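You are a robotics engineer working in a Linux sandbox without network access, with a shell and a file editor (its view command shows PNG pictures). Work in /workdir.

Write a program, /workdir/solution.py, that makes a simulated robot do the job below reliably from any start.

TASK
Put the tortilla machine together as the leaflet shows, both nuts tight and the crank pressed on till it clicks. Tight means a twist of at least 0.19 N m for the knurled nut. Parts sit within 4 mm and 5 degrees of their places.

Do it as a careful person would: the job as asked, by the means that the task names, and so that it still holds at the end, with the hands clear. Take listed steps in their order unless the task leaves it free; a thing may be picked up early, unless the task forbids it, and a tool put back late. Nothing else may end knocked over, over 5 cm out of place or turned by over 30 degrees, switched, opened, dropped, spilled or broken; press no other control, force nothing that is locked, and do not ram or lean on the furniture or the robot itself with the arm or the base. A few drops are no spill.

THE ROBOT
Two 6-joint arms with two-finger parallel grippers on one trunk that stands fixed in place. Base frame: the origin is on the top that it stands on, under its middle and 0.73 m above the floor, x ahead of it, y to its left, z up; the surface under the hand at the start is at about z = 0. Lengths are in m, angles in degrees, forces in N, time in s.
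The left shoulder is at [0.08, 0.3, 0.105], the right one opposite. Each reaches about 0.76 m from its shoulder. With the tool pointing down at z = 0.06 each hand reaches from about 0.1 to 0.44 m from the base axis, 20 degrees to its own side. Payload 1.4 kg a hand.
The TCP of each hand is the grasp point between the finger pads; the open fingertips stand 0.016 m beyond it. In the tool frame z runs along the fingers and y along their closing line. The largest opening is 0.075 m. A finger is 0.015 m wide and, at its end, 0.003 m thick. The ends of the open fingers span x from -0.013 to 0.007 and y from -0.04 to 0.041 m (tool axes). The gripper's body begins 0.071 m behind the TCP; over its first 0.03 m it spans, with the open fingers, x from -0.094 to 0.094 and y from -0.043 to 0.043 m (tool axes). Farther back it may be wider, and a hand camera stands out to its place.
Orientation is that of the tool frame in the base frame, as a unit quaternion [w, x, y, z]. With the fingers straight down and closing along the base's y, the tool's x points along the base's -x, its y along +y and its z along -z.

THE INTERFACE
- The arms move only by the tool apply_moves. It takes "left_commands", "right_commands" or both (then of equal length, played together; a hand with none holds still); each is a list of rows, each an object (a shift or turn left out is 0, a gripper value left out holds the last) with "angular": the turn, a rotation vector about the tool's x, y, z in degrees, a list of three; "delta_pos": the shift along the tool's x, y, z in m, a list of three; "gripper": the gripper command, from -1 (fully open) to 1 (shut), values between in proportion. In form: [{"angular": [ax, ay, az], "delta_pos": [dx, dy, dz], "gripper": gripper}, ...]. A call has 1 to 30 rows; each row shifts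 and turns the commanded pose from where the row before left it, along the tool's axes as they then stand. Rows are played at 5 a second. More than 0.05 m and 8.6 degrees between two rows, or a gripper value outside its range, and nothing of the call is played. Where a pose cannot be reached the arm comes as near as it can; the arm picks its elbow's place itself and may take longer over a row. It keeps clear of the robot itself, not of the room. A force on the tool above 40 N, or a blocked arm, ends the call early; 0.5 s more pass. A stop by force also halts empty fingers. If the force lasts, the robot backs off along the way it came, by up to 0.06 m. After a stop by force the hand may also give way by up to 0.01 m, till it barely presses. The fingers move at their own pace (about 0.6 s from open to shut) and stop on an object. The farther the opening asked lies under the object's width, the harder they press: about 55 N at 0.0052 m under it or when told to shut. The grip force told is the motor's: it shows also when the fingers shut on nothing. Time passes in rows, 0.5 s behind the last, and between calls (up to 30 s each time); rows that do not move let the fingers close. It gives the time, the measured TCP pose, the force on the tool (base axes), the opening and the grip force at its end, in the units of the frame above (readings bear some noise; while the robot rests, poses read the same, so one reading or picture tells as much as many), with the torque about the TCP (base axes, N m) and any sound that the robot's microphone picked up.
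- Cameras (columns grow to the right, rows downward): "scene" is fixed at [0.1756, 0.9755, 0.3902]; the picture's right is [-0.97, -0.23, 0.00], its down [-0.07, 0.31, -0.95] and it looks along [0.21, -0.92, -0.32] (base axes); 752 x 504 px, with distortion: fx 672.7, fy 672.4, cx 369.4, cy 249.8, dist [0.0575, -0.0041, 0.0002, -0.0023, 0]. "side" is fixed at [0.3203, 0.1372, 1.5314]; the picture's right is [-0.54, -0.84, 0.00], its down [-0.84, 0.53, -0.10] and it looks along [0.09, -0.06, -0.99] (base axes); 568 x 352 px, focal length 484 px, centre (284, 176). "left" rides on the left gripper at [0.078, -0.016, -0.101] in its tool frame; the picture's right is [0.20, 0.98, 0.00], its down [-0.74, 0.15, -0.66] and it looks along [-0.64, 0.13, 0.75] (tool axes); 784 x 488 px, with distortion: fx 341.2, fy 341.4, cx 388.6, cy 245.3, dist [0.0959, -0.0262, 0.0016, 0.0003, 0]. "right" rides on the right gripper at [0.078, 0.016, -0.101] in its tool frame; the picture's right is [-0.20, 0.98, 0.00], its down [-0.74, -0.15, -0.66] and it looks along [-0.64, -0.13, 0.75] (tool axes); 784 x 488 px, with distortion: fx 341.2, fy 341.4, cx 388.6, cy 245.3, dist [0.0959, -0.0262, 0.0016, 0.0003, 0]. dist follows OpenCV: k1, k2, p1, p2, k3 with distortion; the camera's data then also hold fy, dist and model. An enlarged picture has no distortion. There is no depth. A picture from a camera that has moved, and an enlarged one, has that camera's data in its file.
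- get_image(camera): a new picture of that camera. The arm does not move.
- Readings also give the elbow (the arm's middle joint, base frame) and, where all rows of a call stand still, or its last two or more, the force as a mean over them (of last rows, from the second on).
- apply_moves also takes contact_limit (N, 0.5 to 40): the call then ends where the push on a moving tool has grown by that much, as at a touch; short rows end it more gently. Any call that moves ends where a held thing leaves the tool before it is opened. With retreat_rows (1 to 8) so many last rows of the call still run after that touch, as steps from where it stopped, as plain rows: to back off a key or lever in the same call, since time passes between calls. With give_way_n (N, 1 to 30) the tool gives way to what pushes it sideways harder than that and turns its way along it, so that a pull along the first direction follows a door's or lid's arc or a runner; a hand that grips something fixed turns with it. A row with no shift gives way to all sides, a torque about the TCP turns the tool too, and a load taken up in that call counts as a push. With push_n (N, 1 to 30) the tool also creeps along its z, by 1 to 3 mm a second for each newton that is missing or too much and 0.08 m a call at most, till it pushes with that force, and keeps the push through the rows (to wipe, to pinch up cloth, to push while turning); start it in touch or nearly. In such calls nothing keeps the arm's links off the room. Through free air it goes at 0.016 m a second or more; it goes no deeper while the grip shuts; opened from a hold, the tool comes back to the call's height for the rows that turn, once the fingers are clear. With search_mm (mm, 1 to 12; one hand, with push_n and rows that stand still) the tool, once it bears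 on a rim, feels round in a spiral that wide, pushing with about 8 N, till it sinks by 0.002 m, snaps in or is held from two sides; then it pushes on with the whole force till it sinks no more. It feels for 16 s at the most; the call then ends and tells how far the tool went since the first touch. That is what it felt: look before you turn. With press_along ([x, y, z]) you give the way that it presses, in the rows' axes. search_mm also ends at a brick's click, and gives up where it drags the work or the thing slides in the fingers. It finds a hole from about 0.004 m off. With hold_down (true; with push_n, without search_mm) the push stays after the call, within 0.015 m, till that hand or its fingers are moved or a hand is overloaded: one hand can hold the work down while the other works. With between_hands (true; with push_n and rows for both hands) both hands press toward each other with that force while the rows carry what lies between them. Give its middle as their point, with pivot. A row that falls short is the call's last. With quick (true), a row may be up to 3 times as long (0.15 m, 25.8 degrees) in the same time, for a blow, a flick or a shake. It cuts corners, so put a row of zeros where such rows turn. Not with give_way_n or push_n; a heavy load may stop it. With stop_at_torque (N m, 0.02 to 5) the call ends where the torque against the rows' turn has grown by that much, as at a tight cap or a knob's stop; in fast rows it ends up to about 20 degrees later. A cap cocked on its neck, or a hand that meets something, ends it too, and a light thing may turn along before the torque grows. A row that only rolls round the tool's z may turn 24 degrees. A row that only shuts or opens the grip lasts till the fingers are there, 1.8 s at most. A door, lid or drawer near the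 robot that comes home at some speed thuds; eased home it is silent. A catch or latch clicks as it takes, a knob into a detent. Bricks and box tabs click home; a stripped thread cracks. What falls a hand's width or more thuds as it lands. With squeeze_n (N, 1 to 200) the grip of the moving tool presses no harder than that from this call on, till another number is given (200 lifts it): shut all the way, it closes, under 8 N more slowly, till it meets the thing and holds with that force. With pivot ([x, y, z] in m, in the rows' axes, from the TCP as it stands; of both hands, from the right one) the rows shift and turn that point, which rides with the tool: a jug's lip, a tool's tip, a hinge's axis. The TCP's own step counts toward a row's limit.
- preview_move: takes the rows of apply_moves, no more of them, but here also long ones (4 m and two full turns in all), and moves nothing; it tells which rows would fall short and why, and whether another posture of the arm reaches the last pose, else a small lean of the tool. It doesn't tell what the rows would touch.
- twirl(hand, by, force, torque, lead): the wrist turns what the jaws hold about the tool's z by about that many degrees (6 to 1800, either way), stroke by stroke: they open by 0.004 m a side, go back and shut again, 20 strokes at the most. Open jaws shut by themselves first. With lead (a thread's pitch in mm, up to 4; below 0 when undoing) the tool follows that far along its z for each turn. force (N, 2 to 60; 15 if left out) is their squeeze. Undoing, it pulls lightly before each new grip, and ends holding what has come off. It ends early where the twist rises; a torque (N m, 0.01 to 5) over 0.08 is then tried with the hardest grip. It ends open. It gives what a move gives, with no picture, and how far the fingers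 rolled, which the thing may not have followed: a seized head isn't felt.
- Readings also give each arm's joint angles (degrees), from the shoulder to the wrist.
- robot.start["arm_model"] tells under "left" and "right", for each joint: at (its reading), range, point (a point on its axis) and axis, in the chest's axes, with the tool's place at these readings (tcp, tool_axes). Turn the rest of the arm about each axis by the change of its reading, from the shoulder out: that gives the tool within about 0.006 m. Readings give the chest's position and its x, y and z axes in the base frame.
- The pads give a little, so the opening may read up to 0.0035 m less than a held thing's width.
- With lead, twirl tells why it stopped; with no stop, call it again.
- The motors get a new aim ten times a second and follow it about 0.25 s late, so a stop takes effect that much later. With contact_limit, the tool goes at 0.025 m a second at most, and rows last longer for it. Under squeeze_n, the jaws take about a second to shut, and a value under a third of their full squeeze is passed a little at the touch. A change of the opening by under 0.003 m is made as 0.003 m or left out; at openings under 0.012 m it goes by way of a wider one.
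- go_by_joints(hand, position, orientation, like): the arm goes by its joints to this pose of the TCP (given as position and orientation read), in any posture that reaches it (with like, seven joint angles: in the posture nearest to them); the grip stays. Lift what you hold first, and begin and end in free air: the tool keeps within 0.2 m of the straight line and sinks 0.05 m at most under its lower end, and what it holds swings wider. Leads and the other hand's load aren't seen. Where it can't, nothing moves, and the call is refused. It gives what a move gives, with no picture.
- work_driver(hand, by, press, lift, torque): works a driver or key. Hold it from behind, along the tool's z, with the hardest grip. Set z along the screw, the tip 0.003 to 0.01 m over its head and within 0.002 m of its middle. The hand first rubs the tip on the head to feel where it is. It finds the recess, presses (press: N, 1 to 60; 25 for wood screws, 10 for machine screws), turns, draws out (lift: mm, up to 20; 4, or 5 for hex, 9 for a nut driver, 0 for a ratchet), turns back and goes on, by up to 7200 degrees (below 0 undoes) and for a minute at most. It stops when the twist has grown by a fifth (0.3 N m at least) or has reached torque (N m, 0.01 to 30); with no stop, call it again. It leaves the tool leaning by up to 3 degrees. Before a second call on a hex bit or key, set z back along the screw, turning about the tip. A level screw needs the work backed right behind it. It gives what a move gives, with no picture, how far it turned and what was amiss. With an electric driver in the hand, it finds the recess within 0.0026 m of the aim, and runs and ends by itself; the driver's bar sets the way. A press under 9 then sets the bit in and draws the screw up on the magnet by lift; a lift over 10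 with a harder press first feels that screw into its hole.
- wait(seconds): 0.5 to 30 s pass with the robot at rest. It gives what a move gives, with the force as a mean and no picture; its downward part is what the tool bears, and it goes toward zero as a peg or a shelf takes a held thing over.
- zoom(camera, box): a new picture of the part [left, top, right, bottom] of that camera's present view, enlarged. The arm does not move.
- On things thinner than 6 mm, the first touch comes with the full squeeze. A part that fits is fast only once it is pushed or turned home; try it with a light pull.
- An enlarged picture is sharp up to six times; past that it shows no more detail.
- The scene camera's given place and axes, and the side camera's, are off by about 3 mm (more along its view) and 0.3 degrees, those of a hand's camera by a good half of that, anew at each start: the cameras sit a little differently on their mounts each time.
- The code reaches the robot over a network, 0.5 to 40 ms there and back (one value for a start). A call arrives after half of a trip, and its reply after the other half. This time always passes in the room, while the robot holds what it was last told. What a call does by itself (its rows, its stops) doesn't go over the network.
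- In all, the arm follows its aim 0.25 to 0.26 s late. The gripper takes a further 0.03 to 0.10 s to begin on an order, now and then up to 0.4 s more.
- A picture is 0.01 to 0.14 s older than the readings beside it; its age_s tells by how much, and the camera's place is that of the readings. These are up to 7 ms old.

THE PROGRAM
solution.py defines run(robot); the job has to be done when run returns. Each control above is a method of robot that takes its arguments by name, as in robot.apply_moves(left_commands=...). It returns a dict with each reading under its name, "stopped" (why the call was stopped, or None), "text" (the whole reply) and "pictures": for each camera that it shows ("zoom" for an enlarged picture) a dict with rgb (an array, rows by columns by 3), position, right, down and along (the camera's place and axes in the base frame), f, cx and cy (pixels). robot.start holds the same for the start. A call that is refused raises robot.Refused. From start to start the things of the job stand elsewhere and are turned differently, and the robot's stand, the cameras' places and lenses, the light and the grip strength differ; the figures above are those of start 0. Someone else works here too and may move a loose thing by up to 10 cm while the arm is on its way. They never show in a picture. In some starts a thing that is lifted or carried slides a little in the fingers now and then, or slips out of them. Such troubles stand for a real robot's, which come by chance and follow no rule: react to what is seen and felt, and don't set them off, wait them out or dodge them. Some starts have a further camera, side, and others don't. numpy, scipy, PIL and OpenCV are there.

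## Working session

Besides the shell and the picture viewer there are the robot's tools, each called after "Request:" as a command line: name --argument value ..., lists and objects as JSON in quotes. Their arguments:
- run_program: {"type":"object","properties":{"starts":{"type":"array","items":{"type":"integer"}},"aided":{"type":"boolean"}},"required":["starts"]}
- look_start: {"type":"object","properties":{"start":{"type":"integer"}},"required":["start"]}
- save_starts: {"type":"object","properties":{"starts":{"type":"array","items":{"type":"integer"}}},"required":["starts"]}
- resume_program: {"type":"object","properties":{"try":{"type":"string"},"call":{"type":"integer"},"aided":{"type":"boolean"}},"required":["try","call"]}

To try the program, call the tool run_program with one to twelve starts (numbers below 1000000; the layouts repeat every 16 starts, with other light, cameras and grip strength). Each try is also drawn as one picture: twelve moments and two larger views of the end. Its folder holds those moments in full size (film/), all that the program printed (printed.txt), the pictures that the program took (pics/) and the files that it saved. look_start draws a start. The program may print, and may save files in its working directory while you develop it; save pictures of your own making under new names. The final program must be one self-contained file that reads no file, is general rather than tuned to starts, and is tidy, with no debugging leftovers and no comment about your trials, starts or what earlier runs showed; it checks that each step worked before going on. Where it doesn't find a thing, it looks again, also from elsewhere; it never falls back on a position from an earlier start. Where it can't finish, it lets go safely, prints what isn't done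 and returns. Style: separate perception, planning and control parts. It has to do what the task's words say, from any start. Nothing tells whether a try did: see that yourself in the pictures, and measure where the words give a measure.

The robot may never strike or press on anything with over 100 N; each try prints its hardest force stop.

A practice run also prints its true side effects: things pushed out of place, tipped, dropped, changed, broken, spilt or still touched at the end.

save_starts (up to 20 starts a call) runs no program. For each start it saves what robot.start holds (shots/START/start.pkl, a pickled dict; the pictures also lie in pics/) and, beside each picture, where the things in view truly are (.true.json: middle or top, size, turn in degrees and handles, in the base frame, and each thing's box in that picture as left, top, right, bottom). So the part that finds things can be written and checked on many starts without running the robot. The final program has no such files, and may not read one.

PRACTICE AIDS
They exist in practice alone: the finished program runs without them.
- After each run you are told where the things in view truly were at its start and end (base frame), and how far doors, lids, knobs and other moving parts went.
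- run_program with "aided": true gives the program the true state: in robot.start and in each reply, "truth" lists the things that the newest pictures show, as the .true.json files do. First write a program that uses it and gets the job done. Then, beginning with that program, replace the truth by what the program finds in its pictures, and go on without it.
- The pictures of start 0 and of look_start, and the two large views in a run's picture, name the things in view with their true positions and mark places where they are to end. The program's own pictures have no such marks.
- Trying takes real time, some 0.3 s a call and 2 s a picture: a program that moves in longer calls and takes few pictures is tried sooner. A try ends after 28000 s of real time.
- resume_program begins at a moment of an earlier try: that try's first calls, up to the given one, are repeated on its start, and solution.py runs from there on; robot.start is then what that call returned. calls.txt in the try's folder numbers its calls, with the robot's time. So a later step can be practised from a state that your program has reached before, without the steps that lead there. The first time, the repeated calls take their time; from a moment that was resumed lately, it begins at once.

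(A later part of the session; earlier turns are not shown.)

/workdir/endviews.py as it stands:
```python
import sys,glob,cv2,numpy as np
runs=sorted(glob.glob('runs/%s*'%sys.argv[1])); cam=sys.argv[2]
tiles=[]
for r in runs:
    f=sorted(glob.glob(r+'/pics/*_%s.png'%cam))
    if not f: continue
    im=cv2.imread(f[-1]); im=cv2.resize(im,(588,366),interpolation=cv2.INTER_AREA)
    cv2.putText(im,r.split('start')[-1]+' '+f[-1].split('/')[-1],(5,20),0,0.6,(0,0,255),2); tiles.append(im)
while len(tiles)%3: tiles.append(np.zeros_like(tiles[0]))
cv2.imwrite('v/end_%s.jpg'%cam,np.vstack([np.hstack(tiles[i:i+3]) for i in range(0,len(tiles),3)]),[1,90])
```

View /workdir/v/end_left.jpg

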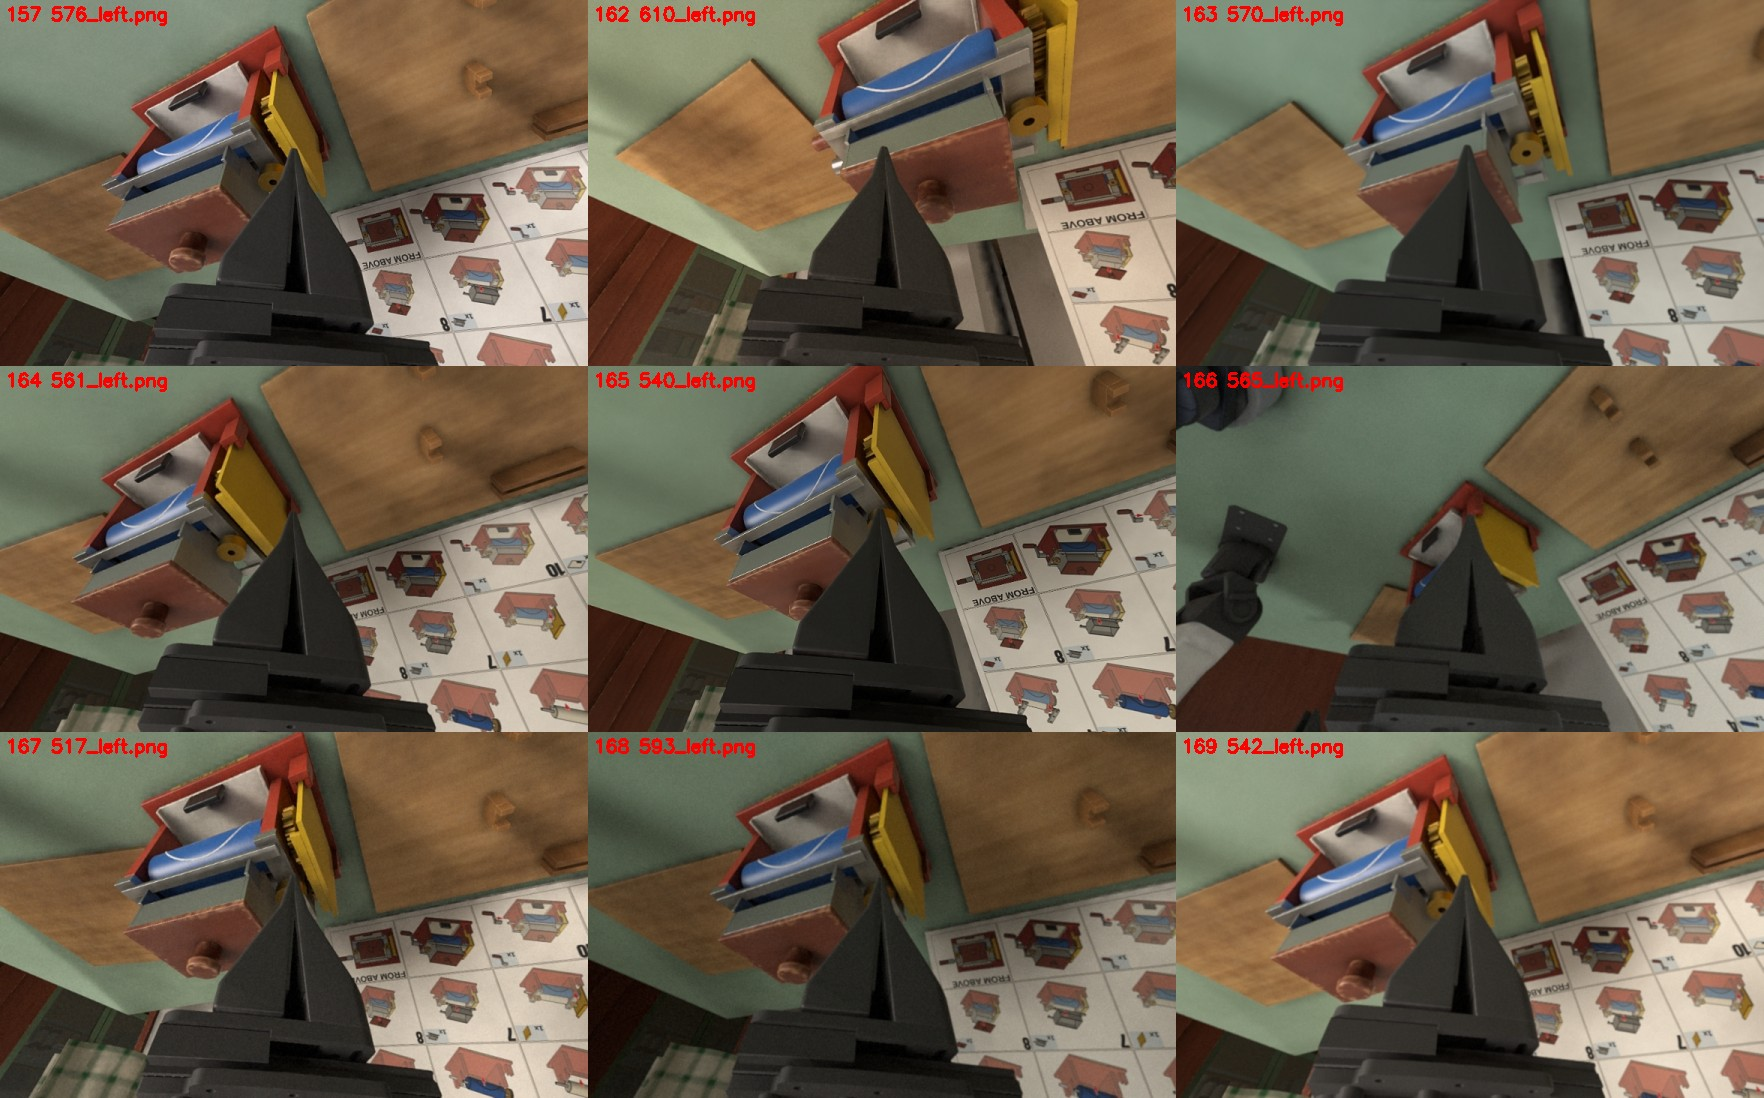

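Request:
run_program --starts '[170,171,172,173,174,175,176,177,178]'

```text
start 170: the program ran to its end; ended at 917 s after 513 calls; force stops 0; side effects: none; picture: runs/057_start170/film.png
truly, at the start (base frame, m): tortilla machine frame middle [0.325, 0.045, 0.062], turned -90.0 degrees; white roller middle [0.375, 0.353, 0.035], turned -180.0 degrees; blue roller middle [0.295, 0.364, 0.035], turned -180.0 degrees; bearing bar middle [0.44, 0.24, 0.022], turned -90.0 degrees; bearing bar middle [0.44, 0.188, 0.022], turned -90.0 degrees; gear guard middle [0.469, 0.385, 0.058], turned 0.0 degrees; dough hopper middle [0.475, -0.2, 0.034], turned -101.0 degrees; hopper lid middle [0.488, -0.421, 0.025], turned 137.0 degrees; tortilla slide middle [0.351, -0.17, 0.023], turned -101.0 degrees; knurled nut middle [0.456, 0.287, 0.016], turned 112.0 degrees; knurled nut middle [0.157, 0.163, 0.008], turned -97.0 degrees; machine crank middle [0.325, -0.325, 0.018], turned -11.0 degrees; parts board middle [0.38, 0.315, 0.02], turned -90.0 degrees; parts board middle [0.393, -0.254, 0.004], turned -101.0 degrees; tortilla machine leaflet middle [0.618, 0.294, 0.133], turned -90.0 degrees; glass cloth middle [0.665, -0.192, 0.151], its own corners [[0.763, -0.255, 0.049], [0.587, -0.117, 0.047], [0.576, -0.129, 0.05], [0.745, -0.27, 0.05]], 13% lying open
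truly, at the end (base frame, m): tortilla machine frame middle [0.325, 0.045, 0.062], turned -90.0 degrees; white roller middle [0.349, 0.027, 0.08], turned -180.0 degrees; blue roller middle [0.301, 0.038, 0.08], turned -180.0 degrees; bearing bar middle [0.326, -0.036, 0.099], turned -90.0 degrees; bearing bar middle [0.324, 0.1, 0.099], turned -90.0 degrees; gear guard middle [0.325, 0.122, 0.061], turned -90.0 degrees; dough hopper middle [0.325, 0.032, 0.131], turned -90.0 degrees; hopper lid middle [0.325, 0.033, 0.168], turned -89.0 degrees; tortilla slide middle [0.321, 0.032, 0.027], turned -90.0 degrees; knurled nut middle [0.325, 0.101, 0.12], turned -82.0 degrees; knurled nut middle [0.325, -0.035, 0.12], turned 180.0 degrees; machine crank middle [0.349, -0.085, 0.054], turned 179.0 degrees; parts board middle [0.38, 0.315, 0.02], turned -90.0 degrees; parts board middle [0.393, -0.254, 0.004], turned -101.0 degrees; tortilla machine leaflet middle [0.618, 0.294, 0.133], turned -90.0 degrees; pot cloth middle [0.656, -0.434, 0.222], its own corners [[0.739, -0.352, 0.134], [0.563, -0.482, 0.12], [0.57, -0.512, 0.143], [0.751, -0.377, 0.127]], 14% lying open
truly, parts that move: second towel arm turns from 0 (shut) to 122 (open) degrees: 77 at the start, 77 to 77 on the way, 77 at the end; brown carton back bottom flap turns from 90 (shut) to 0 (open) degrees: 0 at the start, 0 to 0 on the way, 0 at the end; lowest towel arm turns from 0 (shut) to 122 (open) degrees: 42 at the start, 42 to 42 on the way, 42 at the end; third towel arm turns from 0 (shut) to 122 (open) degrees: 117 at the start, 117 to 117 on the way, 117 at the end
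crank: the crank is not where it was
The tortilla machine is put together.

start 171: the program ran to its end; ended at 1086 s after 602 calls; force stops 0; side effects: none; picture: runs/057_start171/film.png
truly, at the start (base frame, m): tortilla machine frame middle [0.325, 0.145, 0.062], turned -90.0 degrees; white roller middle [0.375, 0.453, 0.035], turned -180.0 degrees; blue roller middle [0.295, 0.464, 0.035], turned -180.0 degrees; bearing bar middle [0.44, 0.34, 0.022], turned -90.0 degrees; bearing bar middle [0.418, 0.282, 0.022], turned 60.0 degrees; gear guard middle [0.469, 0.485, 0.058], turned 0.0 degrees; dough hopper middle [0.483, -0.015, 0.031], turned -114.0 degrees; hopper lid middle [0.458, -0.304, 0.025], turned 176.0 degrees; tortilla slide middle [0.323, -0.1, 0.023], turned -90.0 degrees; knurled nut middle [0.345, 0.3, 0.016], turned -90.0 degrees; knurled nut middle [0.289, 0.3, 0.016], turned -90.0 degrees; machine crank middle [0.326, -0.258, 0.018], turned 0.0 degrees; parts board middle [0.38, 0.415, 0.02], turned -90.0 degrees; parts board middle [0.38, -0.175, 0.004], turned -90.0 degrees; tortilla machine leaflet middle [0.619, 0.388, 0.133], turned -90.0 degrees; pot cloth middle [0.656, -0.334, 0.222], its own corners [[0.739, -0.252, 0.134], [0.563, -0.382, 0.12], [0.57, -0.412, 0.143], [0.751, -0.277, 0.127]], 14% lying open
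truly, at the end (base frame, m): tortilla machine frame middle [0.325, 0.145, 0.062], turned -90.0 degrees; white roller middle [0.349, 0.127, 0.08], turned -180.0 degrees; blue roller middle [0.301, 0.136, 0.08], turned -180.0 degrees; bearing bar middle [0.325, 0.065, 0.099], turned -90.0 degrees; bearing bar middle [0.325, 0.2, 0.099], turned 90.0 degrees; gear guard middle [0.324, 0.222, 0.061], turned -90.0 degrees; dough hopper middle [0.324, 0.132, 0.131], turned -90.0 degrees; hopper lid middle [0.323, 0.133, 0.168], turned -90.0 degrees; tortilla slide middle [0.321, 0.133, 0.027], turned -90.0 degrees; knurled nut middle [0.325, 0.201, 0.12], turned 126.0 degrees; knurled nut middle [0.325, 0.065, 0.12], turned -115.0 degrees; machine crank middle [0.347, 0.015, 0.054], turned 180.0 degrees; parts board middle [0.38, 0.415, 0.02], turned -90.0 degrees; parts board middle [0.38, -0.175, 0.004], turned -90.0 degrees; tortilla machine leaflet middle [0.619, 0.388, 0.133], turned -90.0 degrees; pot cloth middle [0.656, -0.334, 0.222], its own corners [[0.739, -0.252, 0.134], [0.563, -0.382, 0.12], [0.57, -0.412, 0.143], [0.751, -0.277, 0.127]], 14% lying open
truly, parts that move: second towel arm turns from 0 (shut) to 122 (open) degrees: 77 at the start, 77 to 77 on the way, 77 at the end; lowest towel arm turns from 0 (shut) to 122 (open) degrees: 42 at the start, 42 to 42 on the way, 42 at the end
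nut: the left hand was stopped (stopped in row 6 (left hand): the held thing left the tool; the commanded pose is now the measured one)
The tortilla machine is put together.

start 172: the program ran to its end; ended at 1085 s after 627 calls; force stops 0; side effects: none; picture: runs/057_start172/film.png
truly, at the start (base frame, m): tortilla machine frame middle [0.325, 0.145, 0.062], turned -90.0 degrees; white roller middle [0.375, 0.453, 0.035], turned -180.0 degrees; blue roller middle [0.295, 0.464, 0.035], turned -180.0 degrees; bearing bar middle [0.44, 0.34, 0.022], turned -90.0 degrees; bearing bar middle [0.44, 0.288, 0.022], turned -90.0 degrees; gear guard middle [0.469, 0.485, 0.058], turned 0.0 degrees; dough hopper middle [0.476, -0.136, 0.034], turned -92.0 degrees; hopper lid middle [0.438, -0.308, 0.025], turned -96.0 degrees; tortilla slide middle [0.349, -0.125, 0.023], turned -92.0 degrees; knurled nut middle [0.427, 0.387, 0.016], turned 108.0 degrees; knurled nut middle [0.289, 0.3, 0.016], turned -90.0 degrees; machine crank middle [0.348, -0.284, 0.018], turned -2.0 degrees; parts board middle [0.404, -0.202, 0.004], turned -92.0 degrees; parts board middle [0.38, 0.415, 0.02], turned -90.0 degrees; tortilla machine leaflet middle [0.623, 0.414, 0.133], turned -89.0 degrees; pot cloth middle [0.656, -0.334, 0.222], its own corners [[0.739, -0.252, 0.134], [0.563, -0.382, 0.12], [0.57, -0.412, 0.143], [0.751, -0.277, 0.127]], 14% lying open
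truly, at the end (base frame, m): tortilla machine frame middle [0.326, 0.146, 0.062], turned -91.0 degrees; white roller middle [0.349, 0.128, 0.08], turned 179.0 degrees; blue roller middle [0.303, 0.139, 0.08], turned 179.0 degrees; bearing bar middle [0.325, 0.065, 0.099], turned -91.0 degrees; bearing bar middle [0.326, 0.201, 0.099], turned -91.0 degrees; gear guard middle [0.326, 0.223, 0.061], turned -91.0 degrees; dough hopper middle [0.326, 0.133, 0.131], turned -90.0 degrees; hopper lid middle [0.327, 0.134, 0.168], turned -90.0 degrees; tortilla slide middle [0.322, 0.134, 0.027], turned -91.0 degrees; knurled nut middle [0.327, 0.202, 0.12], turned 77.0 degrees; knurled nut middle [0.325, 0.066, 0.12], turned -111.0 degrees; machine crank middle [0.346, 0.015, 0.054], turned 179.0 degrees; parts board middle [0.38, 0.415, 0.02], turned -90.0 degrees; parts board middle [0.404, -0.202, 0.004], turned -92.0 degrees; tortilla machine leaflet middle [0.623, 0.414, 0.133], turned -89.0 degrees; pot cloth middle [0.656, -0.334, 0.222], its own corners [[0.739, -0.252, 0.134], [0.563, -0.382, 0.12], [0.57, -0.412, 0.143], [0.751, -0.277, 0.127]], 14% lying open
truly, parts that move: second towel arm turns from 0 (shut) to 122 (open) degrees: 77 at the start, 77 to 77 on the way, 77 at the end; third towel arm turns from 0 (shut) to 122 (open) degrees: 117 at the start, 117 to 117 on the way, 117 at the end; lowest towel arm turns from 0 (shut) to 122 (open) degrees: 42 at the start, 42 to 42 on the way, 42 at the end
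white roller: the white roller does not go in
bearing bar: the bearing bar is not where it was
The tortilla machine is put together.

start 173: the program ran to its end; ended at 991 s after 564 calls; force stops 0; side effects: none; picture: runs/057_start173/film.png
truly, at the start (base frame, m): tortilla machine frame middle [0.325, 0.045, 0.062], turned -90.0 degrees; white roller middle [0.375, 0.353, 0.035], turned -180.0 degrees; blue roller middle [0.295, 0.364, 0.035], turned -180.0 degrees; bearing bar middle [0.44, 0.24, 0.022], turned -90.0 degrees; bearing bar middle [0.434, 0.314, 0.022], turned 1.0 degrees; gear guard middle [0.469, 0.385, 0.058], turned 0.0 degrees; dough hopper middle [0.483, -0.208, 0.034], turned -93.0 degrees; hopper lid middle [0.509, -0.354, 0.025], turned -99.0 degrees; tortilla slide middle [0.356, -0.193, 0.023], turned -93.0 degrees; knurled nut middle [0.488, 0.306, 0.016], turned 176.0 degrees; knurled nut middle [0.221, 0.301, 0.008], turned -158.0 degrees; machine crank middle [0.35, -0.351, 0.018], turned -3.0 degrees; parts board middle [0.38, 0.315, 0.02], turned -90.0 degrees; parts board middle [0.409, -0.272, 0.004], turned -93.0 degrees; tortilla machine leaflet middle [0.625, 0.3, 0.133], turned -90.0 degrees; glass cloth middle [0.665, -0.192, 0.151], its own corners [[0.763, -0.255, 0.049], [0.587, -0.117, 0.047], [0.576, -0.129, 0.05], [0.745, -0.27, 0.05]], 13% lying open
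truly, at the end (base frame, m): tortilla machine frame middle [0.325, 0.045, 0.062], turned -90.0 degrees; white roller middle [0.349, 0.027, 0.08], turned 180.0 degrees; blue roller middle [0.301, 0.036, 0.08], turned 180.0 degrees; bearing bar middle [0.325, -0.036, 0.099], turned -90.0 degrees; bearing bar middle [0.324, 0.1, 0.099], turned -90.0 degrees; gear guard middle [0.324, 0.122, 0.061], turned -90.0 degrees; dough hopper middle [0.325, 0.032, 0.131], turned -90.0 degrees; hopper lid middle [0.324, 0.032, 0.168], turned -90.0 degrees; tortilla slide middle [0.321, 0.032, 0.027], turned -90.0 degrees; knurled nut middle [0.325, -0.035, 0.12], turned 105.0 degrees; knurled nut middle [0.325, 0.101, 0.12], turned 111.0 degrees; machine crank middle [0.349, -0.085, 0.054], turned 178.0 degrees; parts board middle [0.38, 0.315, 0.02], turned -90.0 degrees; parts board middle [0.409, -0.272, 0.004], turned -93.0 degrees; tortilla machine leaflet middle [0.625, 0.3, 0.133], turned -90.0 degrees; pot cloth middle [0.656, -0.434, 0.222], its own corners [[0.739, -0.352, 0.134], [0.563, -0.482, 0.12], [0.57, -0.512, 0.143], [0.751, -0.377, 0.127]], 14% lying open
truly, parts that move: second towel arm turns from 0 (shut) to 122 (open) degrees: 77 at the start, 77 to 77 on the way, 77 at the end; lowest towel arm turns from 0 (shut) to 122 (open) degrees: 42 at the start, 42 to 42 on the way, 42 at the end
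The tortilla machine is put together.

start 174: the program ran to its end; ended at 995 s after 531 calls; force stops 0; side effects: none; picture: runs/057_start174/film.png
truly, at the start (base frame, m): tortilla machine frame middle [0.325, -0.055, 0.062], turned -90.0 degrees; white roller middle [0.375, 0.253, 0.035], turned -180.0 degrees; blue roller middle [0.295, 0.264, 0.035], turned -180.0 degrees; bearing bar middle [0.44, 0.14, 0.022], turned -90.0 degrees; bearing bar middle [0.44, 0.088, 0.022], turned -90.0 degrees; gear guard middle [0.469, 0.285, 0.058], turned 0.0 degrees; dough hopper middle [0.467, -0.298, 0.033], turned -120.0 degrees; hopper lid middle [0.472, -0.505, 0.025], turned -83.0 degrees; tortilla slide middle [0.317, -0.356, 0.023], turned -83.0 degrees; knurled nut middle [0.446, 0.198, 0.016], turned -121.0 degrees; knurled nut middle [0.289, 0.1, 0.016], turned -90.0 degrees; machine crank middle [0.34, -0.513, 0.018], turned 7.0 degrees; parts board middle [0.38, 0.215, 0.02], turned -90.0 degrees; parts board middle [0.383, -0.424, 0.004], turned -83.0 degrees; tortilla machine leaflet middle [0.62, 0.156, 0.133], turned -91.0 degrees; glass cloth middle [0.665, -0.292, 0.151], its own corners [[0.763, -0.355, 0.049], [0.587, -0.217, 0.047], [0.576, -0.229, 0.05], [0.745, -0.37, 0.05]], 13% lying open
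truly, at the end (base frame, m): tortilla machine frame middle [0.325, -0.055, 0.062], turned -90.0 degrees; white roller middle [0.349, -0.073, 0.08], turned 180.0 degrees; blue roller middle [0.301, -0.065, 0.08], turned -180.0 degrees; bearing bar middle [0.325, 0.0, 0.099], turned -90.0 degrees; bearing bar middle [0.326, -0.136, 0.1], turned -90.0 degrees; gear guard middle [0.325, 0.022, 0.061], turned -90.0 degrees; dough hopper middle [0.325, -0.068, 0.131], turned -90.0 degrees; hopper lid middle [0.325, -0.068, 0.168], turned 90.0 degrees; tortilla slide middle [0.321, -0.068, 0.027], turned -90.0 degrees; knurled nut middle [0.325, -0.135, 0.12], turned 136.0 degrees; knurled nut middle [0.325, 0.001, 0.12], turned 34.0 degrees; machine crank middle [0.347, -0.185, 0.054], turned 180.0 degrees; parts board middle [0.383, -0.423, 0.004], turned -83.0 degrees; parts board middle [0.381, 0.215, 0.02], turned -90.0 degrees; second towel arm middle [0.657, -0.406, 0.28], turned to 77.0 degrees (shut 0.0, open 122.0); pot cloth middle [0.656, -0.534, 0.222], its own corners [[0.739, -0.452, 0.134], [0.563, -0.582, 0.12], [0.57, -0.612, 0.143], [0.751, -0.477, 0.127]], 14% lying open
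truly, parts that move: second towel arm turns from 0 (shut) to 122 (open) degrees: 77 at the start, 77 to 77 on the way, 77 at the end; lowest towel arm turns from 0 (shut) to 122 (open) degrees: 42 at the start, 42 to 42 on the way, 42 at the end; brown carton back wall turns from 90 (shut) to 0 (open) degrees: 178 at the start, 178 to 178 on the way, 178 at the end; third towel arm turns from 0 (shut) to 122 (open) degrees: 117 at the start, 117 to 117 on the way, 117 at the end
The tortilla machine is put together.

start 175: the program ran to its end; ended at 1011 s after 550 calls; force stops 0; side effects: none; picture: runs/057_start175/film.png
truly, at the start (base frame, m): tortilla machine frame middle [0.325, -0.005, 0.062], turned -90.0 degrees; white roller middle [0.379, 0.322, 0.035], turned -179.0 degrees; blue roller middle [0.299, 0.332, 0.035], turned -179.0 degrees; bearing bar middle [0.445, 0.209, 0.022], turned -90.0 degrees; bearing bar middle [0.451, 0.128, 0.018], turned -28.0 degrees; gear guard middle [0.473, 0.354, 0.058], turned 0.0 degrees; dough hopper middle [0.476, -0.215, 0.034], turned -84.0 degrees; hopper lid middle [0.503, -0.422, 0.025], turned -77.0 degrees; tortilla slide middle [0.349, -0.221, 0.023], turned -84.0 degrees; knurled nut middle [0.386, 0.126, 0.011], turned -175.0 degrees; knurled nut middle [0.294, 0.168, 0.016], turned -90.0 degrees; machine crank middle [0.369, -0.378, 0.018], turned 6.0 degrees; parts board middle [0.384, 0.284, 0.02], turned -90.0 degrees; parts board middle [0.414, -0.29, 0.004], turned -84.0 degrees; tortilla machine leaflet middle [0.625, 0.25, 0.133], turned -90.0 degrees; glass cloth middle [0.665, -0.242, 0.151], its own corners [[0.763, -0.305, 0.049], [0.587, -0.167, 0.047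], [0.576, -0.179, 0.05], [0.745, -0.32, 0.05]], 13% lying open
truly, at the end (base frame, m): tortilla machine frame middle [0.325, -0.005, 0.062], turned -90.0 degrees; white roller middle [0.349, -0.023, 0.08], turned -180.0 degrees; blue roller middle [0.301, -0.015, 0.08], turned 180.0 degrees; bearing bar middle [0.325, -0.086, 0.099], turned -91.0 degrees; bearing bar middle [0.325, 0.051, 0.099], turned 90.0 degrees; gear guard middle [0.324, 0.074, 0.062], turned -90.0 degrees; dough hopper middle [0.326, -0.018, 0.131], turned -90.0 degrees; hopper lid middle [0.326, -0.019, 0.168], turned -90.0 degrees; tortilla slide middle [0.321, -0.019, 0.027], turned -90.0 degrees; knurled nut middle [0.325, -0.085, 0.12], turned -66.0 degrees; knurled nut middle [0.325, 0.051, 0.12], turned 49.0 degrees; machine crank middle [0.349, -0.135, 0.054], turned 178.0 degrees; parts board middle [0.384, 0.284, 0.02], turned -90.0 degrees; parts board middle [0.413, -0.29, 0.004], turned -84.0 degrees; pot cloth middle [0.656, -0.484, 0.222], its own corners [[0.739, -0.402, 0.134], [0.563, -0.532, 0.12], [0.57, -0.562, 0.143], [0.751, -0.427, 0.127]], 14% lying open; second towel arm middle [0.657, -0.356, 0.28], turned to 77.0 degrees (shut 0.0, open 122.0)
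truly, parts that move: second towel arm turns from 0 (shut) to 122 (open) degrees: 77 at the start, 77 to 77 on the way, 77 at the end; lowest towel arm turns from 0 (shut) to 122 (open) degrees: 42 at the start, 42 to 42 on the way, 42 at the end; third towel arm turns from 0 (shut) to 122 (open) degrees: 117 at the start, 117 to 117 on the way, 117 at the end
The tortilla machine is put together.

start 176: the program ran to its end; ended at 891 s after 503 calls; force stops 0; side effects: none; picture: runs/057_start176/film.png
truly, at the start (base frame, m): tortilla machine frame middle [0.325, 0.045, 0.062], turned -90.0 degrees; white roller middle [0.375, 0.353, 0.035], turned -180.0 degrees; blue roller middle [0.295, 0.364, 0.035], turned -180.0 degrees; bearing bar middle [0.446, 0.171, 0.018], turned 153.0 degrees; bearing bar middle [0.432, 0.434, 0.022], turned -174.0 degrees; gear guard middle [0.469, 0.385, 0.058], turned 0.0 degrees; dough hopper middle [0.494, -0.234, 0.032], turned -93.0 degrees; hopper lid middle [0.462, -0.392, 0.025], turned -128.0 degrees; tortilla slide middle [0.323, -0.198, 0.023], turned -94.0 degrees; knurled nut middle [0.436, 0.292, 0.016], turned 30.0 degrees; knurled nut middle [0.289, 0.2, 0.016], turned -90.0 degrees; machine crank middle [0.315, -0.356, 0.018], turned -4.0 degrees; parts board middle [0.38, 0.315, 0.02], turned -90.0 degrees; parts board middle [0.375, -0.277, 0.004], turned -94.0 degrees; tortilla machine leaflet middle [0.625, 0.3, 0.133], turned -90.0 degrees; glass cloth middle [0.665, -0.192, 0.151], its own corners [[0.763, -0.255, 0.049], [0.587, -0.117, 0.047], [0.576, -0.129, 0.05], [0.745, -0.27, 0.05]], 13% lying open
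truly, at the end (base frame, m): tortilla machine frame middle [0.325, 0.045, 0.062], turned -90.0 degrees; white roller middle [0.349, 0.028, 0.08], turned 180.0 degrees; blue roller middle [0.301, 0.037, 0.08], turned -180.0 degrees; bearing bar middle [0.325, -0.036, 0.099], turned -90.0 degrees; bearing bar middle [0.326, 0.101, 0.099], turned 90.0 degrees; gear guard middle [0.325, 0.124, 0.062], turned -90.0 degrees; dough hopper middle [0.325, 0.032, 0.131], turned -90.0 degrees; hopper lid middle [0.325, 0.033, 0.168], turned -90.0 degrees; tortilla slide middle [0.321, 0.032, 0.027], turned -90.0 degrees; knurled nut middle [0.325, 0.101, 0.12], turned -154.0 degrees; knurled nut middle [0.325, -0.035, 0.12], turned -153.0 degrees; machine crank middle [0.348, -0.085, 0.054], turned 180.0 degrees; parts board middle [0.38, 0.315, 0.02], turned -90.0 degrees; parts board middle [0.375, -0.277, 0.004], turned -94.0 degrees; tortilla machine leaflet middle [0.625, 0.3, 0.133], turned -90.0 degrees; pot cloth middle [0.656, -0.434, 0.222], its own corners [[0.739, -0.352, 0.134], [0.563, -0.482, 0.12], [0.57, -0.512, 0.143], [0.751, -0.377, 0.127]], 14% lying open
truly, parts that move: second towel arm turns from 0 (shut) to 122 (open) degrees: 77 at the start, 77 to 77 on the way, 77 at the end; third towel arm turns from 0 (shut) to 122 (open) degrees: 117 at the start, 117 to 117 on the way, 117 at the end; lowest towel arm turns from 0 (shut) to 122 (open) degrees: 42 at the start, 42 to 42 on the way, 42 at the end
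The tortilla machine is put together.

start 177: the program ran to its end; ended at 910 s after 508 calls; force stops 0; side effects: none; picture: runs/057_start177/film.png
truly, at the start (base frame, m): tortilla machine frame middle [0.325, 0.045, 0.062], turned -90.0 degrees; white roller middle [0.375, 0.353, 0.035], turned -180.0 degrees; blue roller middle [0.295, 0.364, 0.035], turned -180.0 degrees; bearing bar middle [0.44, 0.24, 0.022], turned -90.0 degrees; bearing bar middle [0.454, 0.166, 0.022], turned 86.0 degrees; gear guard middle [0.469, 0.385, 0.058], turned 0.0 degrees; dough hopper middle [0.459, -0.188, 0.034], turned -81.0 degrees; hopper lid middle [0.487, -0.379, 0.025], turned -48.0 degrees; tortilla slide middle [0.332, -0.2, 0.023], turned -81.0 degrees; knurled nut middle [0.345, 0.2, 0.016], turned -90.0 degrees; knurled nut middle [0.289, 0.2, 0.016], turned -90.0 degrees; machine crank middle [0.358, -0.355, 0.018], turned 9.0 degrees; parts board middle [0.38, 0.315, 0.02], turned -90.0 degrees; parts board middle [0.399, -0.265, 0.004], turned -81.0 degrees; tortilla machine leaflet middle [0.625, 0.3, 0.133], turned -90.0 degrees; glass cloth middle [0.665, -0.192, 0.151], its own corners [[0.763, -0.255, 0.049], [0.587, -0.117, 0.047], [0.576, -0.129, 0.05], [0.745, -0.27, 0.05]], 13% lying open
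truly, at the end (base frame, m): tortilla machine frame middle [0.325, 0.045, 0.062], turned -90.0 degrees; white roller middle [0.349, 0.027, 0.08], turned 180.0 degrees; blue roller middle [0.302, 0.038, 0.08], turned -180.0 degrees; bearing bar middle [0.325, 0.1, 0.099], turned -90.0 degrees; bearing bar middle [0.325, -0.035, 0.099], turned 90.0 degrees; gear guard middle [0.324, 0.123, 0.062], turned -90.0 degrees; dough hopper middle [0.325, 0.032, 0.131], turned -90.0 degrees; hopper lid middle [0.325, 0.032, 0.167], turned -90.0 degrees; tortilla slide middle [0.321, 0.032, 0.027], turned -90.0 degrees; knurled nut middle [0.325, 0.101, 0.12], turned -87.0 degrees; knurled nut middle [0.325, -0.035, 0.12], turned -54.0 degrees; parts board middle [0.38, 0.315, 0.02], turned -90.0 degrees; parts board middle [0.399, -0.265, 0.004], turned -81.0 degrees; tortilla machine leaflet middle [0.625, 0.3, 0.133], turned -90.0 degrees; pot cloth middle [0.656, -0.434, 0.222], its own corners [[0.739, -0.352, 0.134], [0.563, -0.482, 0.12], [0.57, -0.512, 0.143], [0.751, -0.377, 0.127]], 14% lying open; second towel arm middle [0.657, -0.306, 0.28], turned to 77.0 degrees (shut 0.0, open 122.0)
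truly, parts that move: second towel arm turns from 0 (shut) to 122 (open) degrees: 77 at the start, 77 to 77 on the way, 77 at the end; lowest towel arm turns from 0 (shut) to 122 (open) degrees: 42 at the start, 42 to 42 on the way, 42 at the end
The tortilla machine is put together.

start 178: the program ran to its end; ended at 917 s after 512 calls; force stops 0; side effects: none; picture: runs/057_start178/film.png
truly, at the start (base frame, m): tortilla machine frame middle [0.325, 0.145, 0.062], turned -90.0 degrees; white roller middle [0.375, 0.453, 0.035], turned -180.0 degrees; blue roller middle [0.295, 0.464, 0.035], turned -180.0 degrees; bearing bar middle [0.44, 0.34, 0.022], turned -90.0 degrees; bearing bar middle [0.44, 0.288, 0.022], turned -90.0 degrees; gear guard middle [0.469, 0.485, 0.058], turned 0.0 degrees; dough hopper middle [0.439, -0.089, 0.034], turned -85.0 degrees; hopper lid middle [0.515, -0.275, 0.024], turned -19.0 degrees; tortilla slide middle [0.312, -0.092, 0.023], turned -85.0 degrees; knurled nut middle [0.345, 0.3, 0.016], turned -90.0 degrees; knurled nut middle [0.227, 0.408, 0.008], turned 83.0 degrees; machine crank middle [0.327, -0.249, 0.018], turned 5.0 degrees; parts board middle [0.374, -0.162, 0.004], turned -85.0 degrees; pot cloth middle [0.656, -0.334, 0.222], its own corners [[0.739, -0.252, 0.134], [0.563, -0.382, 0.12], [0.57, -0.412, 0.143], [0.751, -0.277, 0.127]], 14% lying open; parts board middle [0.38, 0.415, 0.02], turned -90.0 degrees; second towel arm middle [0.657, -0.206, 0.28], turned to 77.0 degrees (shut 0.0, open 122.0)
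truly, at the end (base frame, m): tortilla machine frame middle [0.325, 0.145, 0.062], turned -90.0 degrees; white roller middle [0.349, 0.128, 0.08], turned 180.0 degrees; blue roller middle [0.302, 0.137, 0.08], turned 180.0 degrees; bearing bar middle [0.324, 0.064, 0.1], turned -90.0 degrees; bearing bar middle [0.325, 0.201, 0.099], turned -90.0 degrees; gear guard middle [0.325, 0.222, 0.061], turned -90.0 degrees; dough hopper middle [0.325, 0.132, 0.131], turned -90.0 degrees; hopper lid middle [0.325, 0.132, 0.168], turned 90.0 degrees; tortilla slide middle [0.321, 0.134, 0.027], turned -90.0 degrees; knurled nut middle [0.325, 0.201, 0.12], turned -147.0 degrees; knurled nut middle [0.325, 0.065, 0.12], turned -171.0 degrees; machine crank middle [0.347, 0.015, 0.054], turned 180.0 degrees; parts board middle [0.38, 0.415, 0.02], turned -90.0 degrees; parts board middle [0.374, -0.162, 0.004], turned -85.0 degrees; tortilla machine leaflet middle [0.619, 0.422, 0.133], turned -90.0 degrees; pot cloth middle [0.656, -0.334, 0.222], its own corners [[0.739, -0.252, 0.134], [0.563, -0.382, 0.12], [0.57, -0.412, 0.143], [0.751, -0.277, 0.127]], 14% lying open
truly, parts that move: second towel arm turns from 0 (shut) to 122 (open) degrees: 77 at the start, 77 to 77 on the way, 77 at the end; lowest towel arm turns from 0 (shut) to 122 (open) degrees: 42 at the start, 42 to 42 on the way, 42 at the end; third towel arm turns from 0 (shut) to 122 (open) degrees: 117 at the start, 117 to 117 on the way, 117 at the end
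nut: the nut is not where it was
The tortilla machine is put together.
```

```bash
cd /workdir; python endviews.py 057 right; cat strip.py | head -20; ls runs/057_start172/pics | grep png | sed -n 15,50p | tr '\n' ' '
```

```text
"""strip.py out run:lo-hi ... contact sheet of the program's pictures (file numbers)"""
import sys,glob,os,cv2,numpy as np
tiles=[]
for a in sys.argv[2:]:
    run,r=a.split(':'); lo,hi=map(int,r.split('-'))
    for f in sorted(glob.glob('runs/%s/pics/*.png'%run)):
        n=int(os.path.basename(f).split('_')[0])
        if lo<=n<=hi:
            im=cv2.resize(cv2.imread(f)[::-1,::-1],(313,195),interpolation=cv2.INTER_AREA)
            cv2.putText(im,run.split('start')[-1]+' '+os.path.basename(f)[:5],(3,14),0,0.45,(255,0,255),1); tiles.append(im)
while len(tiles)%6: tiles.append(np.zeros_like(tiles[0]))
cv2.imwrite('v/%s.jpg'%sys.argv[1],np.vstack([np.hstack(tiles[i:i+6]) for i in range(0,len(tiles),6)]),[1,88]); print(len(tiles))
029_right.png 031_right.png 033_right.png 036_right.png 038_right.png 040_right.png 043_right.png 045_right.png 048_left.png 050_left.png 056_left.png 059_left.png 065_left.png 068_left.png 072_left.png 088_left.png 094_left.png 095_right.png 099_left.png 100_right.png 103_left.png 104_right.png 120_left.png 124_left.png 125_right.png 129_left.png 130_right.png 133_left.png 134_right.png 145_left.png 149_left.png 150_right.png 154_left.png 155_right.png 158_left.png 159_right.png 
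```

View /workdir/v/end_right.jpg

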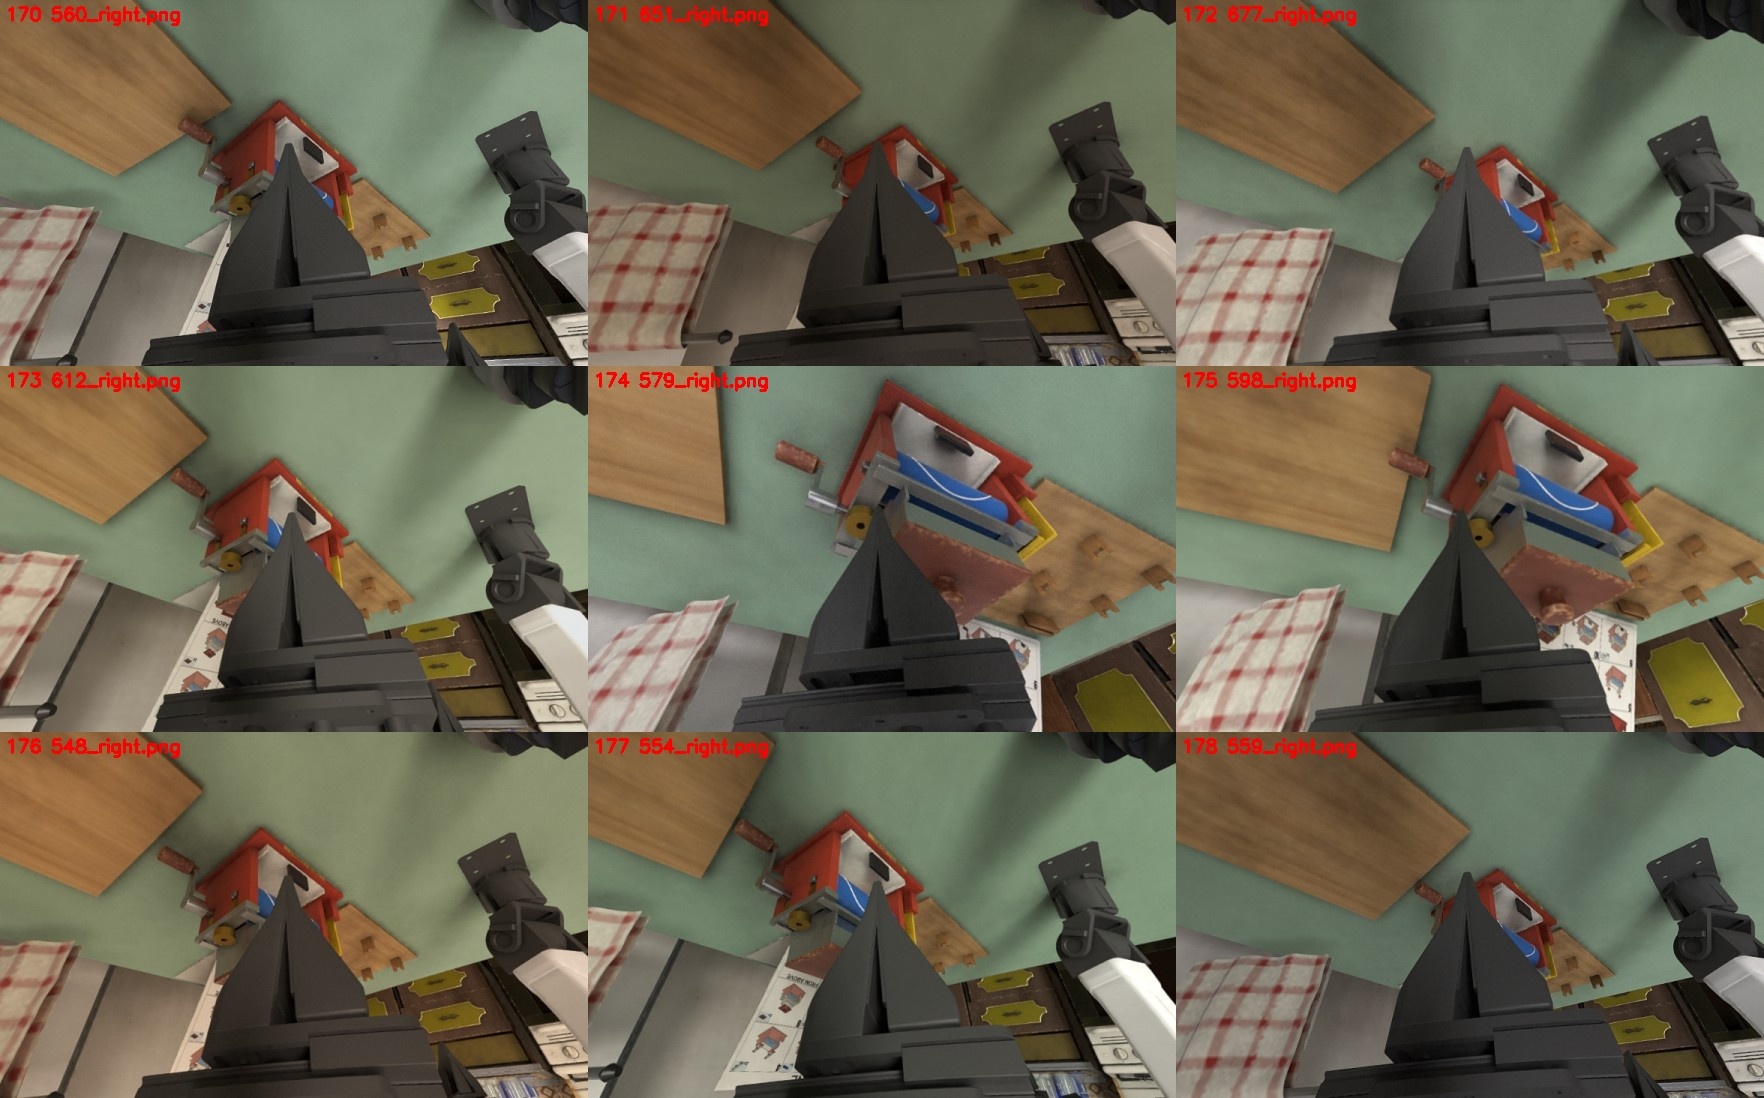

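Request:
run_program --starts '[179,180,181]'

```text
start 179: the program ran to its end; ended at 895 s after 514 calls; force stops 0; side effects: none; picture: runs/058_start179/film.png
truly, at the start (base frame, m): tortilla machine frame middle [0.325, 0.095, 0.062], turned -90.0 degrees; white roller middle [0.379, 0.415, 0.035], turned -179.0 degrees; blue roller middle [0.299, 0.425, 0.035], turned -179.0 degrees; bearing bar middle [0.437, 0.335, 0.022], turned 5.0 degrees; bearing bar middle [0.447, 0.251, 0.022], turned -89.0 degrees; gear guard middle [0.473, 0.449, 0.058], turned 1.0 degrees; dough hopper middle [0.446, -0.174, 0.034], turned -87.0 degrees; hopper lid middle [0.472, -0.38, 0.025], turned -22.0 degrees; tortilla slide middle [0.319, -0.174, 0.023], turned -87.0 degrees; knurled nut middle [0.352, 0.262, 0.016], turned -89.0 degrees; knurled nut middle [0.296, 0.261, 0.016], turned -89.0 degrees; machine crank middle [0.33, -0.331, 0.018], turned 3.0 degrees; parts board middle [0.38, -0.246, 0.004], turned -87.0 degrees; parts board middle [0.385, 0.377, 0.02], turned -89.0 degrees; tortilla machine leaflet middle [0.625, 0.35, 0.133], turned -90.0 degrees; pot cloth middle [0.656, -0.384, 0.222], its own corners [[0.739, -0.302, 0.134], [0.563, -0.432, 0.12], [0.57, -0.462, 0.143], [0.751, -0.327, 0.127]], 14% lying open
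truly, at the end (base frame, m): tortilla machine frame middle [0.325, 0.095, 0.062], turned -90.0 degrees; white roller middle [0.349, 0.077, 0.08], turned 180.0 degrees; blue roller middle [0.301, 0.088, 0.08], turned -180.0 degrees; bearing bar middle [0.325, 0.014, 0.099], turned 89.0 degrees; bearing bar middle [0.325, 0.15, 0.099], turned -90.0 degrees; gear guard middle [0.325, 0.173, 0.062], turned -90.0 degrees; dough hopper middle [0.325, 0.081, 0.131], turned -90.0 degrees; hopper lid middle [0.325, 0.082, 0.168], turned 89.0 degrees; tortilla slide middle [0.321, 0.082, 0.027], turned -90.0 degrees; knurled nut middle [0.325, 0.015, 0.12], turned -5.0 degrees; knurled nut middle [0.325, 0.151, 0.12], turned 2.0 degrees; machine crank middle [0.347, -0.035, 0.054], turned 180.0 degrees; parts board middle [0.384, 0.377, 0.02], turned -89.0 degrees; parts board middle [0.38, -0.246, 0.004], turned -87.0 degrees; tortilla machine leaflet middle [0.625, 0.35, 0.133], turned -90.0 degrees; pot cloth middle [0.656, -0.384, 0.222], its own corners [[0.739, -0.302, 0.134], [0.563, -0.432, 0.12], [0.57, -0.462, 0.143], [0.751, -0.327, 0.127]], 14% lying open
truly, parts that move: second towel arm turns from 0 (shut) to 122 (open) degrees: 77 at the start, 77 to 77 on the way, 77 at the end; third towel arm turns from 0 (shut) to 122 (open) degrees: 117 at the start, 117 to 117 on the way, 117 at the end; lowest towel arm turns from 0 (shut) to 122 (open) degrees: 42 at the start, 42 to 42 on the way, 42 at the end
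The tortilla machine is put together.

start 180: the program ran to its end; ended at 980 s after 532 calls; force stops 0; side effects: none; picture: runs/058_start180/film.png
truly, at the start (base frame, m): tortilla machine frame middle [0.325, -0.005, 0.062], turned -90.0 degrees; white roller middle [0.375, 0.303, 0.035], turned -180.0 degrees; blue roller middle [0.295, 0.314, 0.035], turned -180.0 degrees; bearing bar middle [0.44, 0.19, 0.022], turned -90.0 degrees; bearing bar middle [0.44, 0.138, 0.022], turned -90.0 degrees; gear guard middle [0.469, 0.335, 0.058], turned 0.0 degrees; dough hopper middle [0.471, -0.251, 0.034], turned -96.0 degrees; hopper lid middle [0.431, -0.46, 0.025], turned 90.0 degrees; tortilla slide middle [0.345, -0.23, 0.023], turned -96.0 degrees; knurled nut middle [0.446, 0.249, 0.016], turned 143.0 degrees; knurled nut middle [0.236, 0.229, 0.008], turned -120.0 degrees; machine crank middle [0.331, -0.387, 0.018], turned -6.0 degrees; parts board middle [0.38, 0.265, 0.02], turned -90.0 degrees; parts board middle [0.393, -0.31, 0.004], turned -96.0 degrees; tortilla machine leaflet middle [0.62, 0.242, 0.133], turned -90.0 degrees; glass cloth middle [0.665, -0.242, 0.151], its own corners [[0.763, -0.305, 0.049], [0.587, -0.167, 0.047], [0.576, -0.179, 0.05], [0.745, -0.32, 0.05]], 13% lying open
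truly, at the end (base frame, m): tortilla machine frame middle [0.325, -0.005, 0.062], turned -90.0 degrees; white roller middle [0.349, -0.023, 0.08], turned 180.0 degrees; blue roller middle [0.302, -0.014, 0.08], turned -180.0 degrees; bearing bar middle [0.326, -0.086, 0.099], turned -90.0 degrees; bearing bar middle [0.326, 0.05, 0.1], turned -90.0 degrees; gear guard middle [0.325, 0.072, 0.061], turned -90.0 degrees; dough hopper middle [0.325, -0.018, 0.131], turned 90.0 degrees; hopper lid middle [0.324, -0.018, 0.168], turned 90.0 degrees; tortilla slide middle [0.321, -0.018, 0.027], turned -90.0 degrees; knurled nut middle [0.325, 0.051, 0.12], turned 74.0 degrees; knurled nut middle [0.325, -0.085, 0.12], turned 162.0 degrees; machine crank middle [0.348, -0.136, 0.054], turned 180.0 degrees; parts board middle [0.393, -0.31, 0.004], turned -96.0 degrees; parts board middle [0.38, 0.265, 0.02], turned -90.0 degrees; pot cloth middle [0.656, -0.484, 0.222], its own corners [[0.739, -0.402, 0.134], [0.563, -0.532, 0.12], [0.57, -0.562, 0.143], [0.751, -0.427, 0.127]], 14% lying open; second towel arm middle [0.657, -0.356, 0.28], turned to 77.0 degrees (shut 0.0, open 122.0)
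truly, parts that move: second towel arm turns from 0 (shut) to 122 (open) degrees: 77 at the start, 77 to 77 on the way, 77 at the end; lowest towel arm turns from 0 (shut) to 122 (open) degrees: 42 at the start, 42 to 42 on the way, 42 at the end; third towel arm turns from 0 (shut) to 122 (open) degrees: 117 at the start, 117 to 117 on the way, 117 at the end
The tortilla machine is put together.

start 181: the program ran to its end; ended at 897 s after 503 calls; force stops 0; side effects: none; picture: runs/058_start181/film.png
truly, at the start (base frame, m): tortilla machine frame middle [0.325, 0.045, 0.062], turned -90.0 degrees; white roller middle [0.375, 0.353, 0.035], turned -180.0 degrees; blue roller middle [0.295, 0.364, 0.035], turned -180.0 degrees; bearing bar middle [0.44, 0.24, 0.022], turned -90.0 degrees; bearing bar middle [0.44, 0.188, 0.022], turned -90.0 degrees; gear guard middle [0.469, 0.385, 0.058], turned 0.0 degrees; dough hopper middle [0.485, -0.192, 0.034], turned -98.0 degrees; hopper lid middle [0.51, -0.352, 0.025], turned 50.0 degrees; tortilla slide middle [0.36, -0.167, 0.023], turned -98.0 degrees; knurled nut middle [0.345, 0.2, 0.016], turned -90.0 degrees; knurled nut middle [0.289, 0.2, 0.016], turned -90.0 degrees; machine crank middle [0.342, -0.324, 0.018], turned -8.0 degrees; parts board middle [0.38, 0.315, 0.02], turned -90.0 degrees; parts board middle [0.406, -0.249, 0.004], turned -98.0 degrees; tortilla machine leaflet middle [0.625, 0.3, 0.133], turned -90.0 degrees; glass cloth middle [0.665, -0.192, 0.151], its own corners [[0.763, -0.255, 0.049], [0.587, -0.117, 0.047], [0.576, -0.129, 0.05], [0.745, -0.27, 0.05]], 13% lying open
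truly, at the end (base frame, m): tortilla machine frame middle [0.325, 0.045, 0.062], turned -90.0 degrees; white roller middle [0.349, 0.027, 0.08], turned -180.0 degrees; blue roller middle [0.302, 0.037, 0.08], turned -180.0 degrees; bearing bar middle [0.325, -0.036, 0.099], turned -90.0 degrees; bearing bar middle [0.324, 0.1, 0.099], turned -90.0 degrees; gear guard middle [0.326, 0.123, 0.062], turned -90.0 degrees; dough hopper middle [0.325, 0.033, 0.131], turned -90.0 degrees; hopper lid middle [0.325, 0.033, 0.168], turned 91.0 degrees; tortilla slide middle [0.321, 0.032, 0.027], turned -90.0 degrees; knurled nut middle [0.325, -0.035, 0.12], turned -13.0 degrees; knurled nut middle [0.325, 0.101, 0.12], turned 28.0 degrees; parts board middle [0.38, 0.315, 0.02], turned -90.0 degrees; parts board middle [0.406, -0.249, 0.004], turned -98.0 degrees; pot cloth middle [0.656, -0.434, 0.222], its own corners [[0.739, -0.352, 0.134], [0.563, -0.482, 0.12], [0.57, -0.512, 0.143], [0.751, -0.377, 0.127]], 14% lying open; tortilla machine leaflet middle [0.625, 0.3, 0.133], turned -90.0 degrees; second towel arm middle [0.657, -0.306, 0.28], turned to 77.0 degrees (shut 0.0, open 122.0)
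truly, parts that move: second towel arm turns from 0 (shut) to 122 (open) degrees: 77 at the start, 77 to 77 on the way, 77 at the end; third towel arm turns from 0 (shut) to 122 (open) degrees: 117 at the start, 117 to 117 on the way, 117 at the end; lowest towel arm turns from 0 (shut) to 122 (open) degrees: 42 at the start, 42 to 42 on the way, 42 at the end
The tortilla machine is put together.
```

```bash
cd /workdir && python strip.py a 057_start172:48-175; cmp solution.py sol_built_057.py && echo same
```

```text
30
same
```

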